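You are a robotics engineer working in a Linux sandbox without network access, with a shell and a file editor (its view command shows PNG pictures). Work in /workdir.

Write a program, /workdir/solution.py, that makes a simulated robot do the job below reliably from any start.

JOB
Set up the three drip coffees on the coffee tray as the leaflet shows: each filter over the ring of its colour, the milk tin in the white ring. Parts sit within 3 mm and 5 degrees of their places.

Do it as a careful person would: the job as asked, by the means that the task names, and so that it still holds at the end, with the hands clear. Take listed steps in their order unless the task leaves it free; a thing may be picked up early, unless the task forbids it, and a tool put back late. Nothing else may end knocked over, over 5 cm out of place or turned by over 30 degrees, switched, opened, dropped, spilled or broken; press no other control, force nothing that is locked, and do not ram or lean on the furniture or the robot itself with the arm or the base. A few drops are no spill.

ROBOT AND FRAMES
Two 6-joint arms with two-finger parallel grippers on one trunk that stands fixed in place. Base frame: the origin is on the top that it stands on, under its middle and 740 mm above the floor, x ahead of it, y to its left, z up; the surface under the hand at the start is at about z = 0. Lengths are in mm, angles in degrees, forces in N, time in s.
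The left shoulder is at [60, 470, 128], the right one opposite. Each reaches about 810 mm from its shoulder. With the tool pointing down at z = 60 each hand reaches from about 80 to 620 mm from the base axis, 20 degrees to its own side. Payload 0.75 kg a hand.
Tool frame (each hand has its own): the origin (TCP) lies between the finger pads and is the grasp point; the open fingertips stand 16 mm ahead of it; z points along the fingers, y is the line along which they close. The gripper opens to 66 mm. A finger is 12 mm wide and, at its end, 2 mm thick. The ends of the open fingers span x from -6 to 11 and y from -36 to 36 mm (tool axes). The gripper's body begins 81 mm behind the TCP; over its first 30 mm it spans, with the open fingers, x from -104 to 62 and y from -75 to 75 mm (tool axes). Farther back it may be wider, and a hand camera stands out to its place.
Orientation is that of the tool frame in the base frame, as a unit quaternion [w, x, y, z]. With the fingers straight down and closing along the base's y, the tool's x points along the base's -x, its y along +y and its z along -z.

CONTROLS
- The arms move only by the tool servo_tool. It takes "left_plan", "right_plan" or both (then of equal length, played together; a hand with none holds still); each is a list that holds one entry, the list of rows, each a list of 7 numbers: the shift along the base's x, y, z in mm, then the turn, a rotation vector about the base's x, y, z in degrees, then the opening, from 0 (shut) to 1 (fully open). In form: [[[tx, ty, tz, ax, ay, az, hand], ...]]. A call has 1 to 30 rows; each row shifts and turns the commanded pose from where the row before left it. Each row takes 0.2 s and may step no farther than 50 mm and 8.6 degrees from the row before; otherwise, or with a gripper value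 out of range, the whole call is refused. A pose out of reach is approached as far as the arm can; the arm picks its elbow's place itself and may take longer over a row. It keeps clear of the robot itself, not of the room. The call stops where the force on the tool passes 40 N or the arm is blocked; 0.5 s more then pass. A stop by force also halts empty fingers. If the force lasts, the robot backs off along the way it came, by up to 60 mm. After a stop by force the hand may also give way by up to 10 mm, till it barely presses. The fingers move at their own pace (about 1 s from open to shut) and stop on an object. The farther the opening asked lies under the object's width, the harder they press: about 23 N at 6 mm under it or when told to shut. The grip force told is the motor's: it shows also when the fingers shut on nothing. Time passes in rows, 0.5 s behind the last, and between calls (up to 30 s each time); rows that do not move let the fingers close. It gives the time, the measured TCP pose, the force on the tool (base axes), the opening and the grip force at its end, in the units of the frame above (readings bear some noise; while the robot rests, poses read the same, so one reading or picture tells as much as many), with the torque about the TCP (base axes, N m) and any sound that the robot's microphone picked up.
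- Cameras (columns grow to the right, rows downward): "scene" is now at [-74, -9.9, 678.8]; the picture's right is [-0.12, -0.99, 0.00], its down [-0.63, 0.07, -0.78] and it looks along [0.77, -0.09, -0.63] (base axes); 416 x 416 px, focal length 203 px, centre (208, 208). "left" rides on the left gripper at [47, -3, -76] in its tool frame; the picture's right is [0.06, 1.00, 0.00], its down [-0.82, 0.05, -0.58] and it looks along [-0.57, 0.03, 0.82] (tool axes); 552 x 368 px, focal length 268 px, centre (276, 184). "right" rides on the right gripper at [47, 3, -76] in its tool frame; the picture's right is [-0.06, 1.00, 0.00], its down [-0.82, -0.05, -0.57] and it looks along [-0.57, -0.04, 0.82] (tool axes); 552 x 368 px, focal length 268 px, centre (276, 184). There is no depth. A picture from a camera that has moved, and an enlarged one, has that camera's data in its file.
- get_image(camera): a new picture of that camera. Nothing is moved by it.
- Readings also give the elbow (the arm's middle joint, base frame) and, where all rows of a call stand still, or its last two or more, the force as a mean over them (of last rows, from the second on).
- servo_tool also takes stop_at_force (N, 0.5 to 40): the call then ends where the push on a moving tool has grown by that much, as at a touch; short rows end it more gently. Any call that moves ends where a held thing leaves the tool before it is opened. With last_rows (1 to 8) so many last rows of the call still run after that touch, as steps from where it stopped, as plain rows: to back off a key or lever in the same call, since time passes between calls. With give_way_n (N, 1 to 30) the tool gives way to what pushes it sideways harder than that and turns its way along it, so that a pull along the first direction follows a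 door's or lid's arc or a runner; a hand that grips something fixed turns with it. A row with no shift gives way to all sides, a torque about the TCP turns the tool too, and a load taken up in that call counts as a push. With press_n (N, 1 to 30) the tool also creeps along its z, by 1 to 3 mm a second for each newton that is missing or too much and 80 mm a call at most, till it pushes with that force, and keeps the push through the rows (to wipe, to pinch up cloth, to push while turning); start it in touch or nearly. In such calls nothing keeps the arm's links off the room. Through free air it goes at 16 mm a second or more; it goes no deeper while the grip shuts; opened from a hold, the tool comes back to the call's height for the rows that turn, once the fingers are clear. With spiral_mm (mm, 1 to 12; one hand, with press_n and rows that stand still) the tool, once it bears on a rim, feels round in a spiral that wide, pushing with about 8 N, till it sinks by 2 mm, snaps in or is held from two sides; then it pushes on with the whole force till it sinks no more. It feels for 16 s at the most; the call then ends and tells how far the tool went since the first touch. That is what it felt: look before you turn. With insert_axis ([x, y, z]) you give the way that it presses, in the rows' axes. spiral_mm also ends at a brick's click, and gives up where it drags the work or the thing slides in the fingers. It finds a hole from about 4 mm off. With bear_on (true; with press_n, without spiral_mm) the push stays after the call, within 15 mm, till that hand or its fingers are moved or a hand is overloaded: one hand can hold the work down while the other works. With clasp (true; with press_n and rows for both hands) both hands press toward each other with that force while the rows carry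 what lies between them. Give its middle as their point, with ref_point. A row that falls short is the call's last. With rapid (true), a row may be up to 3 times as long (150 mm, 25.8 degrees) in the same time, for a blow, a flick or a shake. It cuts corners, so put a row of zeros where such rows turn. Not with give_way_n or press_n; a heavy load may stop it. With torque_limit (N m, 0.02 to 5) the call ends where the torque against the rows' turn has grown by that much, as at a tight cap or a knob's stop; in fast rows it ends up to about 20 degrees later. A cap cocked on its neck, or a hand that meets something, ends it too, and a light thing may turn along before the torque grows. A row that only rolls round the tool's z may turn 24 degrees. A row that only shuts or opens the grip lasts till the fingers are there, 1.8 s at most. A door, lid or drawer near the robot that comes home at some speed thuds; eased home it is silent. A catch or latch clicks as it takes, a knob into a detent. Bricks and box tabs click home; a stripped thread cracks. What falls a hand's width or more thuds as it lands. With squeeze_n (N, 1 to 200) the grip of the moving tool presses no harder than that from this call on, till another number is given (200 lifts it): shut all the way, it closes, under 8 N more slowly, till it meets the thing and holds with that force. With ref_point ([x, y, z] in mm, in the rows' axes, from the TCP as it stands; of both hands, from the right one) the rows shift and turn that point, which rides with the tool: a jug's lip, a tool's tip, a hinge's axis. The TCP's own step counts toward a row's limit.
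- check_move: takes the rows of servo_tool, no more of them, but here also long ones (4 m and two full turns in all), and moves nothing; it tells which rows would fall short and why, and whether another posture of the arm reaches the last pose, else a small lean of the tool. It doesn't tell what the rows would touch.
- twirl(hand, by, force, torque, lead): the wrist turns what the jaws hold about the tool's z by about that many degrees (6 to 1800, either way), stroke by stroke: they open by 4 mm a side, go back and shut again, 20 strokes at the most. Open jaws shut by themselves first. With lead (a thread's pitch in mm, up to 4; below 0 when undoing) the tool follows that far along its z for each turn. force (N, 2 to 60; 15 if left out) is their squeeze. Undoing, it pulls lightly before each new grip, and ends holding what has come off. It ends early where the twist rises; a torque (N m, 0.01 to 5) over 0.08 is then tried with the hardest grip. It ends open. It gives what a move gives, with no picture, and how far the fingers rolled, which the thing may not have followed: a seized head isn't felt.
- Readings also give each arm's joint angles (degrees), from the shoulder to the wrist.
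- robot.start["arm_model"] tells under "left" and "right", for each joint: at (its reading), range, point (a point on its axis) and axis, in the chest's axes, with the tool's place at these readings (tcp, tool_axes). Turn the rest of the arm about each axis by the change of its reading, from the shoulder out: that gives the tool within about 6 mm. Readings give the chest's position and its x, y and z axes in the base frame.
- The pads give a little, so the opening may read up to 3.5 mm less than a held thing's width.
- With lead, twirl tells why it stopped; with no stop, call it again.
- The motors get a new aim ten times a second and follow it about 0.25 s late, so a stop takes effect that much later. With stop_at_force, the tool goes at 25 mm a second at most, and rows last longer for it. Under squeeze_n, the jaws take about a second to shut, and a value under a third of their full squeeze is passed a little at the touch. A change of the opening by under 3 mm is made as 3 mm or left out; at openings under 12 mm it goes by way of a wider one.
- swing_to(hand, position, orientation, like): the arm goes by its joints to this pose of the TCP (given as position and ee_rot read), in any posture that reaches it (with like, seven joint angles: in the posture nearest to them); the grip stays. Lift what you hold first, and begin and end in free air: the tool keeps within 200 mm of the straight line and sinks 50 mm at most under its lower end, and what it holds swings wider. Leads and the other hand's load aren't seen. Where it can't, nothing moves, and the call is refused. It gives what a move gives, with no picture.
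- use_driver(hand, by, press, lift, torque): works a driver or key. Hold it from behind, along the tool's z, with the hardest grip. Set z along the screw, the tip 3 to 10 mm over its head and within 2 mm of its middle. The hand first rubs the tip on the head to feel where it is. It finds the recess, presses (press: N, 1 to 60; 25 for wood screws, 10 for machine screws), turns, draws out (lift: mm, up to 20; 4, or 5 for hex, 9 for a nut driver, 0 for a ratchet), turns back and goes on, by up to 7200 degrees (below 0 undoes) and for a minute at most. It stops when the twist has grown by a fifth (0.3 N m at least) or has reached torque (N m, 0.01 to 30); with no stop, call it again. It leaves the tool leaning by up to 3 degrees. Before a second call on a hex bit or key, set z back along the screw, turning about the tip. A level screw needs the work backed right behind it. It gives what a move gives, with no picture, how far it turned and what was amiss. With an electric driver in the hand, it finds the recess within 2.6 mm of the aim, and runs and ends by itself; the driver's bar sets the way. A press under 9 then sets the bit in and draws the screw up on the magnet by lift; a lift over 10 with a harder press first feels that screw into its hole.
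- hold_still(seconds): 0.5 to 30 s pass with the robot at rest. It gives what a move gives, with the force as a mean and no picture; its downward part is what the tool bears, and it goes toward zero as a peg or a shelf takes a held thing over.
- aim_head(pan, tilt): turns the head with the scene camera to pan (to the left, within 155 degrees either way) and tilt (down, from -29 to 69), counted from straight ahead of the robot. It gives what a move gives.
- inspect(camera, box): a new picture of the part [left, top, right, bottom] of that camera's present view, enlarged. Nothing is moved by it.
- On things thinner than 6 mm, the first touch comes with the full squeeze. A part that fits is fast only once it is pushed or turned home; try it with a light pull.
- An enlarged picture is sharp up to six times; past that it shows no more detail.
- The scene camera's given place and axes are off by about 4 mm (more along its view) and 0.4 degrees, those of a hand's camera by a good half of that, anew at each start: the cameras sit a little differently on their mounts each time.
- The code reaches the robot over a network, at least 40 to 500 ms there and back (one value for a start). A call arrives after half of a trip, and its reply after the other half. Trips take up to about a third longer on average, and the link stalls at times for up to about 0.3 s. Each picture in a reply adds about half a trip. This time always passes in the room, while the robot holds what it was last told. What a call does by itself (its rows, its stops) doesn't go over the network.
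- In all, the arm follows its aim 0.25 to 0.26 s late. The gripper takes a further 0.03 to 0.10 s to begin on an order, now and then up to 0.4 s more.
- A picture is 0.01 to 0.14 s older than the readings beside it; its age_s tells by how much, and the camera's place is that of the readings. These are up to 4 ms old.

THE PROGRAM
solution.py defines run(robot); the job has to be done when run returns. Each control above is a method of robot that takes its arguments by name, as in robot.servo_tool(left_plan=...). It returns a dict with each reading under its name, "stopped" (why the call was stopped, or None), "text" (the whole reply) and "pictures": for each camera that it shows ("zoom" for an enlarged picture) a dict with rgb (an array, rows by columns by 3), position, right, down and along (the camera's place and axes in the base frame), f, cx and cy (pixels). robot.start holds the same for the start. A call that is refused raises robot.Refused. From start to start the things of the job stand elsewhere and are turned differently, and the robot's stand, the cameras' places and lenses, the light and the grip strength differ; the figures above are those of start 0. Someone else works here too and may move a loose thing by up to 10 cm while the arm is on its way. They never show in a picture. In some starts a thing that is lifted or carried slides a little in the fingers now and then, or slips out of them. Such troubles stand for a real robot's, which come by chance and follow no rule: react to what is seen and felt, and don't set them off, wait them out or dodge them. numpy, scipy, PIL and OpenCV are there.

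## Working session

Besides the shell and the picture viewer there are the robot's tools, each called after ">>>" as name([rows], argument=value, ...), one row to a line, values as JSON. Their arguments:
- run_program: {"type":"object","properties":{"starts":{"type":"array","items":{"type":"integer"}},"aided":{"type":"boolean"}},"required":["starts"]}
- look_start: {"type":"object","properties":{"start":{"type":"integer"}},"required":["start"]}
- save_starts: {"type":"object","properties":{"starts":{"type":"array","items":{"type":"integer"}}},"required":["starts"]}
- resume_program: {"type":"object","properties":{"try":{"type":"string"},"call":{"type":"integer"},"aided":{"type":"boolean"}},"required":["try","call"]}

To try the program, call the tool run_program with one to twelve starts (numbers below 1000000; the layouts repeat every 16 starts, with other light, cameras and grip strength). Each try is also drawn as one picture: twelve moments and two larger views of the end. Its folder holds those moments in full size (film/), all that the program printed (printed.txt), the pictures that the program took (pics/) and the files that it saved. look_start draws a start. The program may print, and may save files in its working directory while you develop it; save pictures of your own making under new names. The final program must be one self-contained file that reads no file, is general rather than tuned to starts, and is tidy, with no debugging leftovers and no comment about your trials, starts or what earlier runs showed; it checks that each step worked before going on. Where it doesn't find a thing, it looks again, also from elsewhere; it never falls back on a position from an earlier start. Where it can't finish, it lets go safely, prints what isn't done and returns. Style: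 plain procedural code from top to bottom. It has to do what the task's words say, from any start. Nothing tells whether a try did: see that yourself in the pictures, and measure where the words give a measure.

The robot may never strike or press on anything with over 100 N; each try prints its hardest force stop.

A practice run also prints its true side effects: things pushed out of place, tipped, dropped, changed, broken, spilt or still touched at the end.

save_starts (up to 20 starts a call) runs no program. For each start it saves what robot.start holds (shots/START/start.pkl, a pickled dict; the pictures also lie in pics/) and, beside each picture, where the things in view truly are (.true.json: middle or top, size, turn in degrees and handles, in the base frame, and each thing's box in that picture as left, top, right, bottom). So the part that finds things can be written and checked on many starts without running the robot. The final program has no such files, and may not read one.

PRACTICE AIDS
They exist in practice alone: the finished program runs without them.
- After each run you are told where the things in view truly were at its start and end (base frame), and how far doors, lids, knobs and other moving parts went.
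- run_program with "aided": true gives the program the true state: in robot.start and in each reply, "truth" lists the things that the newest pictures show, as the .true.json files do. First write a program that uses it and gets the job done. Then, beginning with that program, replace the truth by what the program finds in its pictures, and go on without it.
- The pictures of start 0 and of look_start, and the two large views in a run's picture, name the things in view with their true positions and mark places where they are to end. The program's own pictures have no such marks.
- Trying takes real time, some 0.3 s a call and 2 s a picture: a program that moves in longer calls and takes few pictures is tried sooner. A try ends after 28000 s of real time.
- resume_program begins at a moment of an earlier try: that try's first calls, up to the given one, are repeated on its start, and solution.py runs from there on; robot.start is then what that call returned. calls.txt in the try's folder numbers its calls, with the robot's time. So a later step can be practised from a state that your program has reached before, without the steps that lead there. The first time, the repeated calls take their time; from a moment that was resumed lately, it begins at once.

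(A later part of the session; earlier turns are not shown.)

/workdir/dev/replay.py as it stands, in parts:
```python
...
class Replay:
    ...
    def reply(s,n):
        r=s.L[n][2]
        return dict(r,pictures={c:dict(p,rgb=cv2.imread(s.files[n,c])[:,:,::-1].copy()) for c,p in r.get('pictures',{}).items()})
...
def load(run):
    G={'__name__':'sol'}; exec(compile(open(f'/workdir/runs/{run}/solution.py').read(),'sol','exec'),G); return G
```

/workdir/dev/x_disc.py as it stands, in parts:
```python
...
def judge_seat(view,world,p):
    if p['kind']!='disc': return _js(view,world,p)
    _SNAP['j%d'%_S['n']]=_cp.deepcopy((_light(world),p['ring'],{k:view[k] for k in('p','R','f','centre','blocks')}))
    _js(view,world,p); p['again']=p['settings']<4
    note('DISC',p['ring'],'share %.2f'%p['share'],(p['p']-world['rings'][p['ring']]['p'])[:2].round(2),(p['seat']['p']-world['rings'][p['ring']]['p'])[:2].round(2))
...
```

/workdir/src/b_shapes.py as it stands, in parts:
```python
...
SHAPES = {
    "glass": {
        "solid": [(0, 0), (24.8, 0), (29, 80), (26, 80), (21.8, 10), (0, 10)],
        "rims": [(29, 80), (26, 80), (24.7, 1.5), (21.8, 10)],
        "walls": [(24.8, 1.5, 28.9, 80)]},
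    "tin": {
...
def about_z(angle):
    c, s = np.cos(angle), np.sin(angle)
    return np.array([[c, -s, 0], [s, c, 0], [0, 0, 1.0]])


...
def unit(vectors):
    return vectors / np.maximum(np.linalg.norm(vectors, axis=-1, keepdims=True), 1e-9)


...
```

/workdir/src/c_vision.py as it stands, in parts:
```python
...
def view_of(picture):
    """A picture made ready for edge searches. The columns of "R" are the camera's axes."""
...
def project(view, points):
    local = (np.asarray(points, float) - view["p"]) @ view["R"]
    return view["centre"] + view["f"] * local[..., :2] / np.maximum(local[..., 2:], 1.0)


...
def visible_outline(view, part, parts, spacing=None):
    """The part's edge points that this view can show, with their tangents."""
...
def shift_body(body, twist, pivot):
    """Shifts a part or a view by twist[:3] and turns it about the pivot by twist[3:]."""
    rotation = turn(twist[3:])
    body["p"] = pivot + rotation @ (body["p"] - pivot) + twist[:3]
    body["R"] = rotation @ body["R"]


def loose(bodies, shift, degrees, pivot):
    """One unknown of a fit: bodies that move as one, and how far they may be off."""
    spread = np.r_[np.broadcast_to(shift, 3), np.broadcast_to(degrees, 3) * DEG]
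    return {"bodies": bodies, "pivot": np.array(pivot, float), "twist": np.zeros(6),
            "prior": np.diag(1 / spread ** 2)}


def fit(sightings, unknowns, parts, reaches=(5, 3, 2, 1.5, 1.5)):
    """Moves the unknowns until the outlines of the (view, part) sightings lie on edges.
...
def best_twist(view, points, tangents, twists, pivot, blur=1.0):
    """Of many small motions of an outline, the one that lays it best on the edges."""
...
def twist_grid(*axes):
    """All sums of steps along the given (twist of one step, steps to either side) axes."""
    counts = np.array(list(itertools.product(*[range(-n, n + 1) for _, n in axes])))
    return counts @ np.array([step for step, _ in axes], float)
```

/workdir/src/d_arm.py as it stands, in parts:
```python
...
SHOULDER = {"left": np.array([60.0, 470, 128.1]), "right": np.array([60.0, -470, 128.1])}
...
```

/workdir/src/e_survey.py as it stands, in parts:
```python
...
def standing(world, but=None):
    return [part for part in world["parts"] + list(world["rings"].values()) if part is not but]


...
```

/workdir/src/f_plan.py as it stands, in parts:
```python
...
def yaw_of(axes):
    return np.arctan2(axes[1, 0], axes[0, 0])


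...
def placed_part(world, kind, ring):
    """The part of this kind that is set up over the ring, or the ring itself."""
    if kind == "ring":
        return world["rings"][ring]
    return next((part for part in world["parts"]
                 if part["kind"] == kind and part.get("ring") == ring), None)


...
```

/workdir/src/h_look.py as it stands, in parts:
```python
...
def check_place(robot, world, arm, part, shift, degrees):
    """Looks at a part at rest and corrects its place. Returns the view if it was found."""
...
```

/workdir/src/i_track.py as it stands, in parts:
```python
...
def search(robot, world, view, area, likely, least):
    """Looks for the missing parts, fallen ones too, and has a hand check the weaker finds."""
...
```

```bash
cd /workdir/dev; cat showlook.py; cat x_log.py; grep -n "DISC" ../runs/030_start{110,161,132}/notes.txt
```

```text
# showlook.py RUN n1 n2 ... : redo these looks with the present src and draw the outlines
from lib import *
from replay import *
import copy
def redo(R,n):
    world,arm,watched,a=copy.deepcopy(R.S[n]); R.n=n-1
    f=look(R,world,arm,watched,*a)['share']; pic=R.reply(n)['pictures'][arm['hand']]
    if arm['held']: arm['held'].update(carried(pose_of(arm),arm['hold']))
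    return world,arm,watched,hand_view(arm,pic),f
if __name__=='__main__':
    R=Replay(sys.argv[1]); ims=[]
    for n in map(int,sys.argv[2:]):
        world,arm,watched,view,f=redo(R,n); parts=standing(world)
        im=draw(view,parts,1.5 if 0 else 1,only=in_sight(view,parts,650)); cv2.putText(im,'%d f%.2f'%(n,f),(4,360),0,.5,(0,255,255),1); ims.append(im)
    cols=min(3,len(ims)); ims+=[ims[0]*0]*(-len(ims)%cols)
    cv2.imwrite('/workdir/viz/a.png',np.vstack([np.hstack(ims[i:i+cols]) for i in range(0,len(ims),cols)]))


# ======== dev logging
import pickle as _pk, time as _tm, traceback as _tb, copy as _cp
_LOG=[]; _SNAP={}; _TXT=[]; _S={'n':0,'truth':[], 't0':_tm.process_time()}
np.set_printoptions(precision=1,suppress=True,linewidth=200)
def note(*a):
    _TXT.append('%3d '%_S['n']+' '.join(str(x) for x in a))
def _strip(r): return dict(r,pictures={k:{a:b for a,b in p.items() if a!='rgb'} for k,p in r.get('pictures',{}).items()})
class _Rec:
    def __init__(s,robot):
        s.r=robot; s.start=robot.start; s.Refused=robot.Refused; _LOG.append(('start',{},_strip(robot.start)))
    def __getattr__(s,name):
        f=getattr(s.r,name)
        def g(**kw):
            _S['n']+=1
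            try: r=f(**kw)
            except s.Refused as e: note('REFUSED',name,e); _S['n']-=1; raise
            _LOG.append((name,kw,_strip(r)))
            if r.get('stopped'): note('STOPPED',name,r['stopped'])
            if 'time' in r: _S['time']=r['time']
            for k in r:
                if 'sound' in k or 'hear' in k: note('SOUND',r[k])
            return r
        return g
def _nm(p): return p['kind']+':'+str(p['colour'] or '')
def _light(world): return {k:v for k,v in world.items() if k not in('head','latest','changed')}
_o={k:globals()[k] for k in 'look do_move run ease_to resurvey follow judge_seat find_again forget set_aside search_by_hand find_parts putting'.split()}
def look(robot,world,arm,watched=None,*a,**k):
    _SNAP[_S['n']+1]=_cp.deepcopy((_light(world),arm,watched,a))
    p0=pose_of(arm); h0=arm.get('hold'); w0=None if watched is None else dict(watched)
    v=_o['look'](robot,world,arm,watched,*a,**k); d=twist_between(p0,pose_of(arm)); t='   look f%.2f d%s %s'%(v['share'],d[:3],d[3:]/DEG)
    if arm['held']: d=twist_between(h0,arm['hold']); t+=' held %.2f %s %s w%.1f'%(arm['held']['share'],d[:3],d[3:]/DEG,arm['width'])
    if watched is not None: d=twist_between((w0['p'],w0['R']),(watched['p'],watched['R'])); t+=' %s %.2f %s %s'%(watched['kind'],watched.get('share',0),d[:3],d[3:]/DEG)
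    note(t)
    for p in standing(world):
        if p.get('doubted'): note('DOUBT',_nm(p),p['p'])
    return v
def find_again(view,part,others):
    w0=dict(part); r=_o['find_again'](view,part,others); d=twist_between((w0['p'],w0['R']),(part['p'],part['R'])); note('AGAIN',_nm(part),'%.2f>%.2f'%(w0.get('share',0),r),d[:3],d[3:]/DEG); return r
def ease_to(robot,arm,pose,point,way,tol,gate=0.0):
    n=_S['n']; r=_o['ease_to'](robot,arm,pose,point,way,tol,gate); note('   ease' if r else 'EASE FAILED',_S['n']-n,place_of(pose_of(arm),point)-place_of(pose,point),'tilt %.1f'%(np.linalg.norm(turn_of(pose_of(arm)[1]@pose[1].T))/DEG)); return r
def forget(world,part): note('FORGET',_nm(part),part['p']); _o['forget'](world,part)
def set_aside(*a): note('ASIDE'); _o['set_aside'](*a)
def search_by_hand(robot,world):
    if missing_parts(world): note('HANDSEARCH',missing_parts(world))
    _o['search_by_hand'](robot,world)
def find_parts(view,world,*a,**k):
    n=len(world['parts']); wanted=missing_parts(world); _o['find_parts'](view,world,*a,**k); r=world['parts'][n:]
    if len(wanted)>8: note('FOUND',len(r),'least %.2f'%min(p['share'] for p in r))
    elif wanted: note('FOUND',[(_nm(p),middle_of(p).round().tolist(),p['R'][:,2].round(2).tolist(),round(float(p['share']),2)) for p in r])
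    return r
def resurvey(robot,world,*a,**k):
    _SNAP['r%d'%(_S['n']+1)]=_cp.deepcopy(_light(world)); note('RESURVEY'); r=_o['resurvey'](robot,world,*a,**k)
    if missing_parts(world): note('MISSING',missing_parts(world))
    return r
def judge_seat(view,world,p):
    z=p['p'][2]; tilt=np.arccos(min(1,p['R'][2,2]))/DEG; _o['judge_seat'](view,world,p)
    note('REDO off' if p['again'] else '   ok off',(p['p']-world['rings'][p['ring']]['p'])[:2].round(1),'dz %.1f tilt %.1f'%(z-goal_of(world,p['kind'],p['ring'])['p'][2],tilt),'yaw %.1f'%((yaw_of(p['R'])-yaw_of(world['tray']['R']))/DEG%180-90) if p['kind']=='chamber' else '',p['fault'] or '')
def do_move(robot,world,m):
    _S['world']=world; p,g,h=m['part'],m['goal'],m['hand']
    note('MOVE t%.0f'%_S.get('time',0),_nm(p),p['p'].round(),'->',g.get('ring') or g['p'].round(),h,'lean %.0f take %.0f put %.0f cost %.0f'%(m['lean']/DEG,(m['take']-heading_of(h,p['p']))/DEG,(m['put']-heading_of(h,g['p']))/DEG,m['cost']))
    t=_o['do_move'](robot,world,m)
    if t: note('TROUBLE',t)
    return t
def run(robot):
    try: _o['run'](_Rec(robot))
    except Exception: note('CRASH',_tb.format_exc()); print(_tb.format_exc()[-600:])
    note('END cpu %.0f'%(_tm.process_time()-_S['t0']))
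    if type(robot).__name__!='Replay':
        open('notes.txt','w').write('\n'.join(_TXT)+'\n'); _pk.dump((_LOG,_SNAP,{k:v for k,v in _S.get('world',{}).get('head',{}).items() if k in('p','R','f','centre')}),open('log.pkl','wb'))
../runs/030_start110/notes.txt:171:466 DISC teal share 0.93 [2.2 1.3] [0.6 0.4]
../runs/030_start110/notes.txt:182:499 DISC gold share 0.92 [-0.  -0.6] [-0.3  0.6]
../runs/030_start110/notes.txt:200:571 DISC red share 0.92 [-0.7 -1.2] [-0.5 -1.1]
../runs/030_start161/notes.txt:159:456 DISC teal share 0.85 [-0.6  0.5] [-1.1  0.2]
../runs/030_start161/notes.txt:172:499 DISC gold share 0.66 [0.7 1.4] [1.2 0.4]
../runs/030_start161/notes.txt:183:531 DISC red share 0.86 [-0.6 -0.6] [-0.  -0.2]
../runs/030_start132/notes.txt:144:374 DISC teal share 0.90 [ 1.1 -0.4] [-0.2  0.1]
../runs/030_start132/notes.txt:155:406 DISC gold share 0.93 [ 1.4 -1. ] [0.3 0.4]
../runs/030_start132/notes.txt:166:445 DISC red share 0.91 [ 0.3 -1.4] [-0.1 -1.2]
```

```bash
cd /workdir; sed -n 75,195p src/b_shapes.py; cat src/c_vision.py
```

```text
def about_y(angle):
    c, s = np.cos(angle), np.sin(angle)
    return np.array([[c, 0, s], [0, 1.0, 0], [-s, 0, c]])


def unit(vectors):
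    return vectors / np.maximum(np.linalg.norm(vectors, axis=-1, keepdims=True), 1e-9)


def within_half_turn(angle):
    """The smallest angle that leaves a pair of handles lying the same way."""
    return (angle + np.pi / 2) % np.pi - np.pi / 2


def new_part(kind, colour, position, rotation=None):
    """A part's place "p" is the middle of its underside, and "R" holds its axes."""
    return {"kind": kind, "colour": colour, "p": np.array(position, float),
            "R": np.eye(3) if rotation is None else np.array(rotation, float)}


def middle_of(part):
    return part["p"] + part["R"][:, 2] * HEIGHT[part["kind"]] / 2


def tilt_of(part):
    return np.arccos(np.clip(part["R"][2, 2], -1, 1))


def is_fallen(part):
    return tilt_of(part) > 55 * DEG


def is_upturned_plate(part):
    return part["kind"] == "plate" and tilt_of(part) > 110 * DEG


def top_heading(part):
    return np.arctan2(part["R"][1, 2], part["R"][0, 2])


def pieces_of(part):
    """The turned shapes that make up a part, each as (kind, origin, axes)."""
    pieces = [(part["kind"], part["p"], part["R"])] if part["kind"] in SHAPES else []
    if part["kind"] == "chamber" and part.get("handles"):
        hub = part["p"] + HANDLE_HEIGHT * part["R"][:, 2]
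        pieces += [("handle", hub, part["R"] @ about_y(side * np.pi / 2)) for side in (1, -1)]
    return pieces


def skin_of_part(part):
    """Points all over a part, in its own frame."""
    around = np.linspace(0, 2 * np.pi, 16, endpoint=False)
    points = []
    for kind, origin, axes in pieces_of(dict(part, p=np.zeros(3), R=np.eye(3))):
        profile = np.array(SHAPES[kind]["solid"], float)
        for r, z in np.vstack([profile, (profile[1:] + profile[:-1]) / 2]):
            circle = np.c_[r * np.cos(around), r * np.sin(around), np.full(16, z)]
            points.append(circle @ axes.T + origin)
    return np.vstack(points)


def skin_in_place(part):
    return skin_of_part(part) @ part["R"].T + part["p"]


def outline(part, eye, spacing):
    """Points and tangents of all the edges of a part, as seen from the eye."""
    points, tangents = [], []
    for start, end in part.get("lines", []):
        count = max(2, int(np.linalg.norm(end - start) / spacing))
        line = start + np.outer((np.arange(count) + 0.5) / count, end - start)
        points.append(line @ part["R"].T + part["p"])
        tangents.append(np.tile(part["R"] @ unit(end - start), (count, 1)))
    for kind, origin, axes in pieces_of(part):
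        ex, ey, ez = (eye - origin) @ axes
        own_points, own_tangents = [], []
        for r, z in SHAPES[kind]["rims"] + (SHAPES[kind].get("under", []) if ez < 0 else []):
            a = np.linspace(0, 2 * np.pi, max(8, int(2 * np.pi * r / spacing)), endpoint=False)
            own_points.append(np.c_[r * np.cos(a), r * np.sin(a), np.full(len(a), z)])
            own_tangents.append(np.c_[-np.sin(a), np.cos(a), np.zeros(len(a))])
        for r0, z0, r1, z1 in SHAPES[kind]["walls"]:
            cosine = (r0 + (r1 - r0) / (z1 - z0) * (ez - z0)) / max(np.hypot(ex, ey), 1e-6)
            if abs(cosine) > 0.9:
                continue
            count = max(2, int((z1 - z0) / spacing))
            for side in (1, -1):
                a = np.arctan2(ey, ex) + side * np.arccos(cosine)
                foot = np.array([r0 * np.cos(a), r0 * np.sin(a), z0])
                wall = np.array([r1 * np.cos(a), r1 * np.sin(a), z1]) - foot
                own_points.append(foot + np.outer((np.arange(count) + 0.5) / count, wall))
                own_tangents.append(np.tile(unit(wall), (count, 1)))
        points.append(np.vstack(own_points) @ axes.T + origin)
        tangents.append(np.vstack(own_tangents) @ axes.T)
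    return np.vstack(points), np.vstack(tangents)


def hidden_by_parts(points, eye, parts):
    """Which of the points an opaque part hides from the eye."""
    hidden = np.zeros(len(points), bool)
    rays = unit(eye - points)
    for part in parts:
        if part["kind"] == "glass":
            continue
        for kind, origin, axes in pieces_of(part):
            size = np.hypot(RADIUS[kind], HEIGHT[kind] / 2)
            to_middle = origin + axes[:, 2] * HEIGHT[kind] / 2 - points
            along = np.sum(to_middle * rays, 1)
            half = np.sqrt(np.maximum(size ** 2 - np.sum(to_middle ** 2, 1) + along ** 2, 0))
            near = np.flatnonzero((half > 0) & (along + half > 1) & ~hidden)
            if not len(near):
                continue
            first = np.maximum(along - half, 0.5)[near, None]
            steps = first + np.linspace(0, 1, 90) * ((along + half)[near, None] - first)
            local = (((points[near] - origin) @ axes)[:, None]
                     + steps[..., None] * (rays[near] @ axes)[:, None])
            column = np.minimum(np.hypot(local[..., 0], local[..., 1]), 99) * GRID
            row = np.clip(local[..., 2] + 4, 0, 99) * GRID
            hidden[near] = SOLIDS[kind][row.astype(int), column.astype(int)].any(1)
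    return hidden


# ---------------------------------------------------------------- pictures and edge fits

def view_of(picture):
    """A picture made ready for edge searches. The columns of "R" are the camera's axes."""
    left, _, right = np.linalg.svd(np.array([picture[k] for k in ("right", "down", "along")]).T)
    rgb = picture["rgb"]
    tones = cv2.GaussianBlur(rgb.astype(np.float32), (0, 0), 0.6)
    return {"rgb": rgb, "tones": tones, "p": np.array(picture["position"], float),
            "R": left @ right, "f": picture["f"], "blocks": [],
            "centre": np.array([picture["cx"], picture["cy"]]) - 0.5}


def project(view, points):
    local = (np.asarray(points, float) - view["p"]) @ view["R"]
    return view["centre"] + view["f"] * local[..., :2] / np.maximum(local[..., 2:], 1.0)


def inside(view, pixels, margin):
    height, width = view["rgb"].shape[:2]
    return ((pixels >= margin).all(-1) & (pixels[..., 0] < width - 1 - margin)
            & (pixels[..., 1] < height - 1 - margin))


def hidden_by_robot(view, points):
    """Which points lie behind one of the view's convex blocks, given in the camera's frame."""
    points = (points - view["p"]) @ view["R"]
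    hidden = np.zeros(len(points), bool)
    for planes in view["blocks"]:
        start = points @ planes[:, :3].T + planes[:, 3]
        change = planes[:, 3] - start
        crossing = -start / np.where(np.abs(change) < 1e-9, 1e-9, change)
        enter = np.where(change < 0, crossing, 0).max(1)
        leave = np.where(change >= 0, crossing, 1).min(1)
        hidden |= np.maximum(enter, 0) < np.minimum(leave, 1)
    return hidden


def visible_outline(view, part, parts, spacing=None):
    """The part's edge points that this view can show, with their tangents."""
    if spacing is None:
        spacing = np.clip(4 * np.linalg.norm(part["p"] - view["p"]) / view["f"], 1.5, 6)
    points, tangents = outline(part, view["p"], spacing)
    keep = inside(view, project(view, points), 3) & ((points - view["p"]) @ view["R"][:, 2] > 20)
    points, tangents = points[keep], tangents[keep]
    keep = ~hidden_by_robot(view, points)
    points, tangents = points[keep], tangents[keep]
    others = [other for other in parts if other is not part]
    keep = ~hidden_by_parts(points, view["p"], [part] + others)
    return points[keep], tangents[keep]


def tones_on(view, part, parts, circles):
    """The picture's colours where it shows the given circles of a part."""
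    a = np.linspace(0, 2 * np.pi, 40, endpoint=False)
    points = np.vstack([np.c_[r * np.cos(a), r * np.sin(a), np.full(40, z)] for r, z in circles])
    points = points @ part["R"].T + part["p"]
    points = points[inside(view, project(view, points), 1)]
    points = points[~hidden_by_robot(view, points)]
    points = points[~hidden_by_parts(points, view["p"], [part] + parts)]
    column, row = np.rint(project(view, points)).astype(int).T
    return view["tones"][row, column]


def green_edge(view, glass):
    """All round a glass, whether the picture is a little greener inside its outline than outside."""
    hull = cv2.convexHull(np.float32(project(view, skin_in_place(glass))))[:, 0]
    border = np.vstack([np.linspace(a, b, int(np.linalg.norm(b - a)) + 1, endpoint=False)
                        for a, b in zip(hull, np.roll(hull, 1, 0))])
    sides = hull.mean(0) + np.multiply.outer([0.85, 1.15], border - hull.mean(0))
    sides = np.int32(np.rint(sides[:, inside(view, sides, 1).all(0)]))
    tones = np.log(view["tones"][sides[..., 1], sides[..., 0]] + 20)
    inner, outer = tones[..., 1] - tones[..., 0]
    return (inner > outer + 0.015) & (inner < outer + 0.25)


def colour_credit(view, part, parts):
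    """What a fallen glass gains or loses as a find by its tint, and a fallen tin by its blue bands."""
    if part["kind"] not in ("glass", "tin") or not is_fallen(part):
        return 0
    if part["kind"] == "glass":
        votes = green_edge(view, part)
    else:
        red, green, blue = tones_on(view, part, parts, [(25, 7.5), (25, 44.5)]).T + 20
        votes = (blue > 1.5 * red) & (blue > 1.15 * green)
    return 0.4 * (votes.mean() - 0.5) if len(votes) > 10 else 0


def tint_credit(view, part):
    """What a standing glass gains by a clear tint, as its edges are faint against a bright top."""
    votes = green_edge(view, part) if part["kind"] == "glass" and not is_fallen(part) else []
    return 0.1 if len(votes) > 10 and votes.mean() > 0.65 else 0


def pixels_and_normals(view, points, tangents):
    pixels = project(view, points)
    along = unit(project(view, points + 0.1 * tangents) - pixels)
    return pixels, np.stack([-along[..., 1], along[..., 0]], -1)


def direction_of(normals):
    return np.rint(np.arctan2(normals[:, 1], normals[:, 0]) * 8 / np.pi).astype(int) % 8


def even_weights(normals):
    """Weights that let an outline's directions count alike, so that no straight edge passes for it."""
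    directions = direction_of(normals)
    weights = 1 / (np.bincount(directions)[directions] + len(normals) / 16)
    return weights / weights.sum()


def nearest_edges(view, pixels, normals, reach):
    """For each pixel, the offset along its normal to the likeliest edge, and its strength."""
    count = int(2 * np.ceil(reach)) + 3
    offsets = np.arange(-count, count + 1) * 0.5
    tones = 0
    for shift in (-1.5, 0, 1.5):
        line = (pixels + shift * normals[:, ::-1] * [1, -1])[:, None] \
            + offsets[:, None] * normals[:, None]
        tones = tones + cv2.remap(view["tones"], np.float32(line), None, cv2.INTER_LINEAR,
                                  borderMode=cv2.BORDER_REPLICATE) / 3
    slope = np.linalg.norm(tones[:, 2:] - tones[:, :-2], axis=2)
    slope *= 100 / (tones.mean((1, 2))[:, None] + 60)
    before, here, after = slope[:, :-2], slope[:, 1:-1], slope[:, 2:]
    offsets = offsets[2:-2]
    merit = np.where((here > before) & (here >= after), here / (here + 8), 0)
    merit = merit * np.exp(-(offsets / reach) ** 2)
    best = np.arange(len(pixels)), merit.argmax(1)
    bend = np.minimum(before[best] - 2 * here[best] + after[best], -1e-6)
    offset = offsets[best[1]] + np.clip(0.25 * (before[best] - after[best]) / bend, -0.3, 0.3)
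    return offset, np.where(merit[best] > 0, here[best] ** 2 / (here[best] ** 2 + 12), 0)


def shift_body(body, twist, pivot):
    """Shifts a part or a view by twist[:3] and turns it about the pivot by twist[3:]."""
    rotation = turn(twist[3:])
    body["p"] = pivot + rotation @ (body["p"] - pivot) + twist[:3]
    body["R"] = rotation @ body["R"]


def loose(bodies, shift, degrees, pivot):
    """One unknown of a fit: bodies that move as one, and how far they may be off."""
    spread = np.r_[np.broadcast_to(shift, 3), np.broadcast_to(degrees, 3) * DEG]
    return {"bodies": bodies, "pivot": np.array(pivot, float), "twist": np.zeros(6),
            "prior": np.diag(1 / spread ** 2)}


def fit(sightings, unknowns, parts, reaches=(5, 3, 2, 1.5, 1.5)):
    """Moves the unknowns until the outlines of the (view, part) sightings lie on edges.

    Returns, for each sighting, the share of its outline that found an edge and the
    number of its points. Each unknown gets "spread", how unsure it still is.
    """
    size = 6 * len(unknowns)
    local = []
    for round_number, reach in enumerate(reaches):
        if round_number in (0, 2):
            local = [visible_outline(view, part, parts) for view, part in sightings]
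            local = [((points - part["p"]) @ part["R"], tangents @ part["R"])
                     for (points, tangents), (_, part) in zip(local, sightings)]
        rows, misses, weights, support = [np.zeros((0, size))], [[]], [[]], []
        for (view, part), (points, tangents) in zip(sightings, local):
            if len(points) < 4:
                support.append((0.0, 0))
                continue
            points, tangents = points @ part["R"].T + part["p"], tangents @ part["R"].T
            pixels, normals = pixels_and_normals(view, points, tangents)
            miss, strength = nearest_edges(view, pixels, normals, reach)
            support.append((strength * (np.abs(miss) < 1.0) @ even_weights(normals), len(points)))
            depth = (points - view["p"]) @ view["R"][:, 2]
            outward = np.sum(normals * (pixels - view["centre"]), 1)
            slope = np.c_[view["f"] * normals, -outward] @ view["R"].T / depth[:, None]
            row = np.zeros((len(points), size))
            for k, unknown in enumerate(unknowns):
                sign = (any(body is part for body in unknown["bodies"])
                        - any(body is view for body in unknown["bodies"]))
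                if sign:
                    arm = points - unknown["pivot"] - unknown["twist"][:3]
                    row[:, 6 * k:6 * k + 6] = sign * np.c_[slope, np.cross(arm, slope)]
            rows.append(row)
            misses.append(miss)
            weights.append(strength)
        rows, misses, weights = np.vstack(rows), np.hstack(misses), np.hstack(weights)
        prior = np.zeros((size, size))
        for k, unknown in enumerate(unknowns):
            prior[6 * k:6 * k + 6, 6 * k:6 * k + 6] = unknown["prior"]
        so_far = np.hstack([unknown["twist"] for unknown in unknowns])
        step = np.zeros(size)
        for _ in range(4):
            weight = weights / (1 + ((misses - rows @ step) / (0.4 * reach)) ** 2) ** 2
            evidence = rows.T @ (rows * weight[:, None])
            step = np.linalg.solve(evidence + prior, rows.T @ (weight * misses) - prior @ so_far)
        for k, unknown in enumerate(unknowns):
            own = slice(6 * k, 6 * k + 6)
            for body in unknown["bodies"]:
                shift_body(body, step[own], unknown["pivot"] + unknown["twist"][:3])
            unknown["twist"] = unknown["twist"] + step[own]
            unknown["spread"] = np.linalg.inv(evidence + prior)[own, own]
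    return [(share + colour_credit(view, part, parts), count)
            for (share, count), (view, part) in zip(support, sightings)]


def edge_maps(view, blur):
    """For eight directions, how clearly an edge with that normal lies at each pixel."""
    key = ("maps", blur)
    if key not in view:
        tones = 100 * np.log(view["tones"] + 60)
        gx, gy = cv2.Sobel(tones, cv2.CV_32F, 1, 0) / 8, cv2.Sobel(tones, cv2.CV_32F, 0, 1) / 8
        xx, xy, yy = (gx * gx).sum(2), (gx * gy).sum(2), (gy * gy).sum(2)
        maps = []
        for angle in np.arange(8) * np.pi / 8:
            c, s = np.float32(np.cos(angle)), np.float32(np.sin(angle))
            power = np.maximum(c * c * xx + 2 * c * s * xy + s * s * yy, 0)
            clear = cv2.GaussianBlur(power / (xx + yy + 8) * (power / (xx + yy + 1e-3)) ** 2,
                                     (0, 0), blur)
            maps.append(clear - 0.7 * cv2.blur(clear, (21, 21)))
        view[key] = np.pad(np.array(maps), ((0, 0), (1, 1), (1, 1)))
    return view[key]


def edge_score(view, pixels, normals, blur):
    """The mean edge clarity over the last axis of an array of pixels."""
    maps = edge_maps(view, blur)
    column = np.clip(pixels[..., 0] + 1.5, 0, maps.shape[2] - 1).astype(int)
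    row = np.clip(pixels[..., 1] + 1.5, 0, maps.shape[1] - 1).astype(int)
    return maps[direction_of(normals), row, column] @ even_weights(normals)


def best_twist(view, points, tangents, twists, pivot, blur=1.0):
    """Of many small motions of an outline, the one that lays it best on the edges."""
    pick = slice(None, None, len(points) // 250 + 1)
    points, tangents = points[pick], tangents[pick]
    _, normals = pixels_and_normals(view, points, tangents)
    scores = []
    for chunk in np.array_split(twists, len(twists) // 2000 + 1):
        moved = (points - pivot) @ turn(chunk[:, 3:]).transpose(0, 2, 1) + pivot
        scores.append(edge_score(view, project(view, moved + chunk[:, None, :3]), normals, blur))
    scores = np.hstack(scores)
    return twists[scores.argmax()], scores.max()


def twist_grid(*axes):
    """All sums of steps along the given (twist of one step, steps to either side) axes."""
    counts = np.array(list(itertools.product(*[range(-n, n + 1) for _, n in axes])))
    return counts @ np.array([step for step, _ in axes], float)
```

```bash
cd /workdir/dev; cat lib.py replay.py; cat > t94.py <<'E'
# enlarged crops of the look after a disc was let go
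from lib import *
from replay import *
import copy
ims=[]
for run,n in [a.split(':') for a in sys.argv[1:]]:
    R=Replay(run); n=int(n); world,ring,v=copy.deepcopy(R.S['j%d'%n]); part=placed_part(world,'disc',ring)
    rep=R.reply(n); pic=list(rep['pictures'].values())[0]; view=dict(view_of(pic),**v)
    judge_seat(view,world,part)
    c=project(view,part['p']+[0,0,22]); K=5; x0,y0=int(c[0])-55,int(c[1])-50
    M=np.array([[K,0,-K*x0],[0,K,-K*y0]],float); a=cv2.warpAffine(view['rgb'][...,::-1],M,(550,500),flags=cv2.INTER_CUBIC); b=a.copy()
    for p,col in((part,(0,0,255)),(part['seat'],(255,0,0))):
        for q in (project(view,visible_outline(view,p,standing(world))[0])-[x0,y0])*K: cv2.circle(b,tuple(np.int32(q)),1,col,-1)
    cv2.putText(a,run,(4,20),0,.6,(0,255,255),1); ims.append(np.vstack([a,b]))
cv2.imwrite('/workdir/viz/a.png',np.hstack(ims))
E
OMP_NUM_THREADS=1 python t94.py 030_start110:499 030_start161:499 030_start132:406
```

```text
import glob,pickle,sys,json
sys.path.insert(0,'/workdir/dev')
for _f in sorted(glob.glob('/workdir/src/[a-y]_*.py')): exec(compile(open(_f).read(),_f,'exec'))
np.set_printoptions(precision=2,suppress=True,linewidth=200)
def truth_parts(things):
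    out=[]
    for t in things:
        n=t['name']; c=np.array(t['centre'])
        if 'tray' in n:
            for col,dx,dy in (('white',1,1),('teal',1,-1),('gold',-1,1),('red',-1,-1)):
                out.append(new_part('ring',col,[c[0]+52*dx,c[1]+52*dy,22]))
            continue
        kind=[k for k in ('glass','tin','plate','chamber','disc','lid') if k in n.split()]
        if not kind: continue
        kind=kind[0]; col=n.split()[0] if kind in('plate','chamber','lid') else None
        p=new_part(kind,col,c-[0,0,HEIGHT[kind]/2],about_z(t['yaw']*DEG)); p['tilt']=t['tilt']; p['handles']=True
        out.append(p)
    return out
def draw(view,parts,scale=2,only=None,col=(255,0,255)):
    im=cv2.resize(view['rgb'][:,:,::-1],None,fx=scale,fy=scale,interpolation=cv2.INTER_CUBIC)
    for part in (only or parts):
        P,T=visible_outline(view,part,parts)
        for u in project(view,P):
            x,y=np.rint((u+.5)*scale-.5).astype(int); im[y:y+1+(scale>1),x:x+1+(scale>1)]=col
    return im
def mat(q): return Rotation.from_quat([q[1],q[2],q[3],q[0]]).as_matrix()
def shade(view,im,D=300):
    h,w=view['rgb'].shape[:2]; uu,vv=np.meshgrid(np.arange(w),np.arange(h))
    d=np.c_[(uu.ravel()-view['centre'][0])/view['f'],(vv.ravel()-view['centre'][1])/view['f'],np.ones(h*w)]@view['R'].T
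    m=hidden_by_blocks(view['p']+D*d,view['p'],view['blocks']).reshape(h,w).astype(np.uint8)
    m=cv2.resize(m,im.shape[1::-1],interpolation=cv2.INTER_NEAREST)
    cv2.drawContours(im,cv2.findContours(m,cv2.RETR_LIST,cv2.CHAIN_APPROX_NONE)[0],-1,(0,255,0),1); return im
# from replay import *; G=load(run); R=Replay(run); G['run'](R)   (uses the run's own solution.py)
import pickle,glob,os,cv2,numpy as np
class Done(BaseException): pass
def pictures_by_call(run,L):
    files=sorted(glob.glob(f'/workdir/runs/{run}/pics/*.png'),key=lambda f:int(os.path.basename(f).split('_')[0]))
    out={}; k=0
    files=[f for f in files if not os.path.basename(f).startswith('000_')]
    for n,(name,kw,r) in enumerate(L):
        if n==0: continue
        for cam in r.get('pictures',{}):
            out[n,cam]=files[k]; k+=1
    assert k==len(files),(k,len(files))
    return out
class Replay:
    class Refused(Exception): pass
    def __init__(s,run,stop=None):
        s.L,s.S,s.H=pickle.load(open(f'/workdir/runs/{run}/log.pkl','rb')); s.n=0; s.stop=stop
        s.files=pictures_by_call(run,s.L); s.start=s.L[0][2]
    def reply(s,n):
        r=s.L[n][2]
        return dict(r,pictures={c:dict(p,rgb=cv2.imread(s.files[n,c])[:,:,::-1].copy()) for c,p in r.get('pictures',{}).items()})
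    def __getattr__(s,name):
        def g(**kw):
            s.n+=1
            if s.stop and s.n>s.stop or s.n>=len(s.L): raise Done()
            assert s.L[s.n][0]==name,(s.n,name,s.L[s.n][0])
            return s.reply(s.n)
        return g
def load(run):
    G={'__name__':'sol'}; exec(compile(open(f'/workdir/runs/{run}/solution.py').read(),'sol','exec'),G); return G
```

View /workdir/viz/a.png

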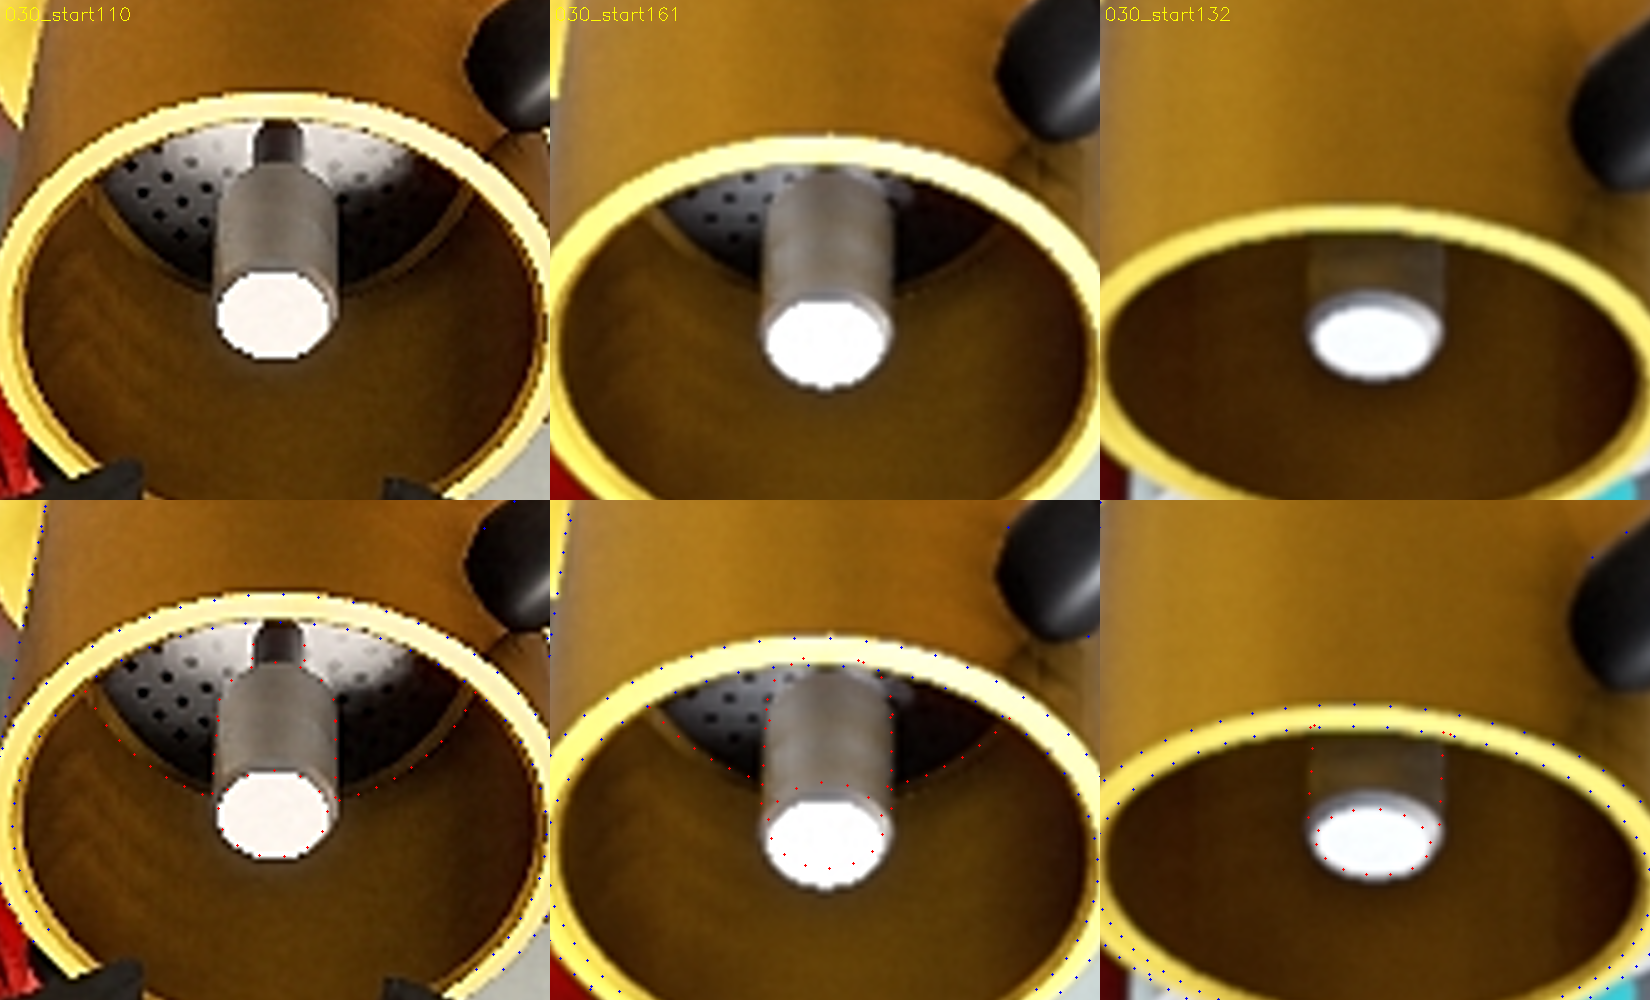

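```bash
cd /workdir/dev; cat > t95.py <<'E'
# redo the look after each seating with the present src; compare variants of set_level with the truth
from lib import *
from replay import *
import copy,re
SG={'teal':(1,-1),'gold':(-1,1),'red':(-1,-1),'white':(1,1)}
out=[]
for pre in sys.argv[1:]:
 for f in sorted(glob.glob(f'/workdir/runs/{pre}*/notes.txt')):
  run=f.split('/')[3]; R=Replay(run); L=R.L; cur=None
  for l in open(f):
    m=re.search(r'^\s*(\d+) MOVE t\d+ (\w+):\w* \[.*?\] -> (\w+) (\w+) lean (\d+)',l)
    if ' MOVE ' in l: cur=m.groups() if m else None
    m=re.search(r'^\s*(\d+)\s+(ok|REDO) off',l)
    if m and cur and int(m[1]) in R.S:
        n=int(m[1]); kind,ring,hand,lean=cur[1],cur[2],cur[3],int(cur[4])
        tr=[t for k in range(n) for t in L[k][2].get('truth',[]) if 'tray' in t['name']][-1]
        a=np.radians(tr['yaw']-90); c=np.array(tr['centre'][:2])+np.array([[np.cos(a),-np.sin(a)],[np.sin(a),np.cos(a)]])@SG[ring]*52
        ts=[t for t in L[n][2].get('truth',[]) if kind in t['name'].split() and np.linalg.norm(np.array(t['centre'][:2])-c)<10]
        if not ts: continue
        world,arm,part,a=copy.deepcopy(R.S[n]); R.n=n-1
        if part is None or part['kind']!=kind: continue
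        view=check_place(R,world,arm,part,*a)
        if not view: continue
        view={k:v for k,v in view.items() if not isinstance(k,tuple) and k!='tones'}
        u=unit(c-SHOULDER[hand][:2]); out.append(dict(run=run,n=n,kind=kind,ring=ring,lean=lean,B=np.array([u,[-u[1],u[0]]]),true=np.array(ts[0]['centre'][:2])-c,world=world,part=part,view=view))
pickle.dump(out,open('/tmp/seat_%s.pkl'%sys.argv[1],'wb')); print(len(out))
E
(OMP_NUM_THREADS=1 python t95.py 020 > /tmp/o1.txt 2>&1 & OMP_NUM_THREADS=1 python t95.py 030 >/tmp/o2.txt 2>&1; wait); tail -5 /tmp/o1.txt /tmp/o2.txt
```

```text
tail: option used in invalid context -- 5
```

```bash
cd /workdir/dev; cat /tmp/o1.txt /tmp/o2.txt | tail -n 12; cat > t96.py <<'E'
from lib import *
import copy
old=set_level
def multi(view,world,part,height):
    rim = part["p"] + part["R"][:, 2] * SHAPES[part["kind"]]["rims"][0][1]
    part.update(p=np.r_[rim[:2], height], R=about_z(yaw_of(part["R"])))
    others=standing(world,part); res=[]
    for s in ([0,0,0],[1.5,0,0],[-1.5,0,0],[0,1.5,0],[0,-1.5,0]):
        g=dict(part,p=part['p']+s)
        sh=fit([(view,g)],[loose([g],[1.5,1.5,.2],[.05,.05,.5],g['p'])],others,(2.5,2,1.5))[0][0]
        res.append((sh+0.02*(not any(s)),g))
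    g=max(res,key=lambda r:r[0])[1]; part.update(p=g['p'],R=g['R'])
def grid(view,world,part,height):
    rim = part["p"] + part["R"][:, 2] * SHAPES[part["kind"]]["rims"][0][1]
    part.update(p=np.r_[rim[:2], height], R=about_z(yaw_of(part["R"])))
    others=standing(world,part); P,T=visible_outline(view,part,others,1.0)
    if len(P)>10:
        tw=twist_grid(([.3,0,0,0,0,0],10),([0,.3,0,0,0,0],10)); shift_body(part,best_twist(view,P,T,tw,part['p'],0.8)[0],part['p'])
    fit([(view,part)],[loose([part],[1.5,1.5,.2],[.05,.05,.5],part['p'])],others,(2,1.5,1.5))
D=[d for p in('020','030') for d in pickle.load(open(f'/tmp/seat_{p}.pkl','rb'))]
res={}
for d in D:
    d['view']['tones']=cv2.GaussianBlur(d['view']['rgb'].astype(np.float32),(0,0),0.6); e=[]
    for f in(old,multi,grid):
        set_level=f; world,part=copy.deepcopy((d['world'],d['part'])); judge_seat(d['view'],world,part)
        e.append(d['B']@((part['p']-world['rings'][d['ring']]['p'])[:2]-d['true']))
    e=np.array(e); res.setdefault((d['kind'],d['ring'] if d['kind']=='disc' else ''),[]).append(e)
    if np.abs(e-e[0]).max()>0.6 or np.linalg.norm(e[0])>1.6: print(d['run'],d['n'],d['kind'],d['ring'],d['lean'],'true',(d['B']@d['true']).round(1),e.round(1).tolist())
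for k,v in res.items():
    v=np.array(v); print(k,len(v),'mean',v.mean(0).round(2).tolist(),'rms',np.sqrt((v**2).sum(2).mean(0)))
E
OMP_NUM_THREADS=1 python t96.py
```

```text
159
106
020_start108 462 lid teal 52 true [0.7 0.8] [[-2.0, -0.4], [-2.0, -0.4], [-2.0, -0.4]]
020_start109 471 disc gold 28 true [ 2.2 -0.4] [[-2.8, -0.2], [-2.8, -0.2], [-2.8, -0.2]]
030_start110 499 disc gold 24 true [ 2.2 -0.4] [[-1.7, 0.0], [-1.7, 0.0], [-1.7, 0.0]]
030_start161 499 disc gold 36 true [2.  1.1] [[-2.7, 0.3], [-2.7, 0.3], [-2.7, 0.3]]
('glass', '') 60 mean [[0.0, 0.05], [0.0, 0.05], [0.0, 0.05]] rms [0.5 0.5 0.5]
('plate', '') 55 mean [[0.21, 0.14], [0.21, 0.14], [0.21, 0.14]] rms [0.66 0.66 0.66]
('chamber', '') 58 mean [[-0.12, 0.17], [-0.12, 0.17], [-0.12, 0.17]] rms [0.56 0.56 0.56]
('disc', 'teal') 18 mean [[0.03, 0.32], [0.03, 0.32], [0.03, 0.32]] rms [0.67 0.67 0.67]
('disc', 'gold') 18 mean [[-0.85, 0.01], [-0.85, 0.01], [-0.85, 0.01]] rms [1.23 1.23 1.23]
('disc', 'red') 18 mean [[-0.14, 0.11], [-0.14, 0.11], [-0.14, 0.11]] rms [0.59 0.59 0.59]
('lid', '') 38 mean [[0.12, 0.34], [0.12, 0.34], [0.12, 0.34]] rms [0.77 0.77 0.77]
```

```bash
cd /workdir/dev; sed -i 's/^import copy$/import copy,lib/; s/set_level=f;/lib.set_level=f;/' t96.py; OMP_NUM_THREADS=1 python t96.py
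```

```text
020_start104 205 plate teal 48 true [-0.6 -0.8] [[0.3, 0.5], [0.9, 0.4], [0.3, 0.5]]
020_start108 156 plate teal 44 true [-1.3 -1.5] [[1.0, 0.7], [0.1, 0.8], [1.0, 0.7]]
020_start108 462 lid teal 52 true [0.7 0.8] [[-2.0, -0.4], [-2.0, -0.4], [-2.1, -0.2]]
020_start109 471 disc gold 28 true [ 2.2 -0.4] [[-2.8, -0.2], [-0.8, -0.1], [-0.8, -0.1]]
030_start110 499 disc gold 24 true [ 2.2 -0.4] [[-1.7, 0.0], [-1.7, 0.0], [-1.7, 0.0]]
030_start161 499 disc gold 36 true [2.  1.1] [[-2.7, 0.3], [-0.5, 0.4], [-0.5, 0.4]]
030_start168 206 plate teal 48 true [-0.6 -0.8] [[-0.0, 0.5], [0.9, 0.5], [0.9, 0.5]]
('glass', '') 60 mean [[0.0, 0.05], [0.0, 0.05], [0.0, 0.05]] rms [0.5 0.5 0.5]
('plate', '') 55 mean [[0.21, 0.14], [0.23, 0.14], [0.23, 0.14]] rms [0.66 0.68 0.68]
('chamber', '') 58 mean [[-0.12, 0.17], [-0.12, 0.17], [-0.12, 0.17]] rms [0.56 0.57 0.56]
('disc', 'teal') 18 mean [[0.03, 0.32], [0.04, 0.32], [0.05, 0.31]] rms [0.67 0.66 0.67]
('disc', 'gold') 18 mean [[-0.85, 0.01], [-0.62, 0.02], [-0.58, 0.03]] rms [1.23 0.86 0.84]
('disc', 'red') 18 mean [[-0.14, 0.11], [-0.13, 0.11], [-0.13, 0.11]] rms [0.59 0.6  0.59]
('lid', '') 38 mean [[0.12, 0.34], [0.12, 0.34], [0.12, 0.34]] rms [0.77 0.77 0.79]
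```

```bash
cd /workdir/dev; cat t91.py t90.py; OMP_NUM_THREADS=1 python t91.py 2>&1 | tail -n 30
```

```text
# view shares of the looks with a held part over a ring or over the tray's middle
import glob,re,sys,numpy as np
out={'ring':[], 'tray':[], 'other':[], 'take':[], 'lift':[]}
for pre in sys.argv[1:]:
  for f in sorted(glob.glob(f'/workdir/runs/{pre}*/notes.txt')):
    kind=None;k=0
    for l in open(f):
        m=re.search(r'MOVE t\d+ (\w+):\w* \[.*?\] -> (\[.*?\]|\w+)',l)
        if m:
            g=m[2]; k=0
            kind='ring' if m[1] in('glass','tin') and g[0]!='[' else 'tray' if g[0]=='[' and float(g.strip('[]').split()[2])>20 else 'other' if g[0]!='[' else None
        m=re.search(r'^\s*(\d+)\s+look f(\S+).*held',l)
        if m:
            k+=1
            if k>1 and kind: out[kind].append((float(m[2]),f.split('/')[3],m[1]))
for k,v in out.items():
    if v: v.sort(); print(k,len(v),np.percentile([x[0] for x in v],[1,5,50]),v[:7])
# lead (command - reading - modelled lag) at the looks after a free travel, as a twist of the tool
from lib import *
import pickle,glob,sys
allr=[]
for pre in sys.argv[1:]:
  for f in sorted(glob.glob(f'/workdir/runs/{pre}*/log.pkl')):
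    L,S,H=pickle.load(open(f,'rb')); rows=[]
    for n,v in S.items():
        if not isinstance(n,int): continue
        arm=v[1]; hand=arm['hand']; name,kw,r=L[n-1]
        if name!='servo_tool' or len(kw.get(hand+'_plan',[[]])[0])<3: continue
        lead=inverse(hand,*arm['command'])[0]-arm['q']-lag_of(arm,arm['q'],arm['directions'])
        tw=twist_between(forward(hand,arm['q'])[:2],forward(hand,arm['q']+lead)[:2])
        rows.append((n,hand=='left',*(lead/DEG),np.linalg.norm(tw[:3]),np.linalg.norm(tw[3:])/DEG,inverse(hand,*arm['read'])[1]))
    R=np.array(rows); allr.append(R); k=R[:,9].argmax()
    print(f.split('/')[3],'max|lead|',np.abs(R[:,2:8]).max(0).round(1),'mm %.1f deg %.1f at %d'%(R[:,8].max(),R[:,9].max(),R[k,0]),'median mm %.1f deg %.1f'%tuple(np.median(R[:,8:10],0)))
R=np.vstack(allr); print(len(R)); 
for p in (50,90,99,99.7): print(p,np.percentile(np.abs(R[:,2:10]),p,axis=0).round(2))
```

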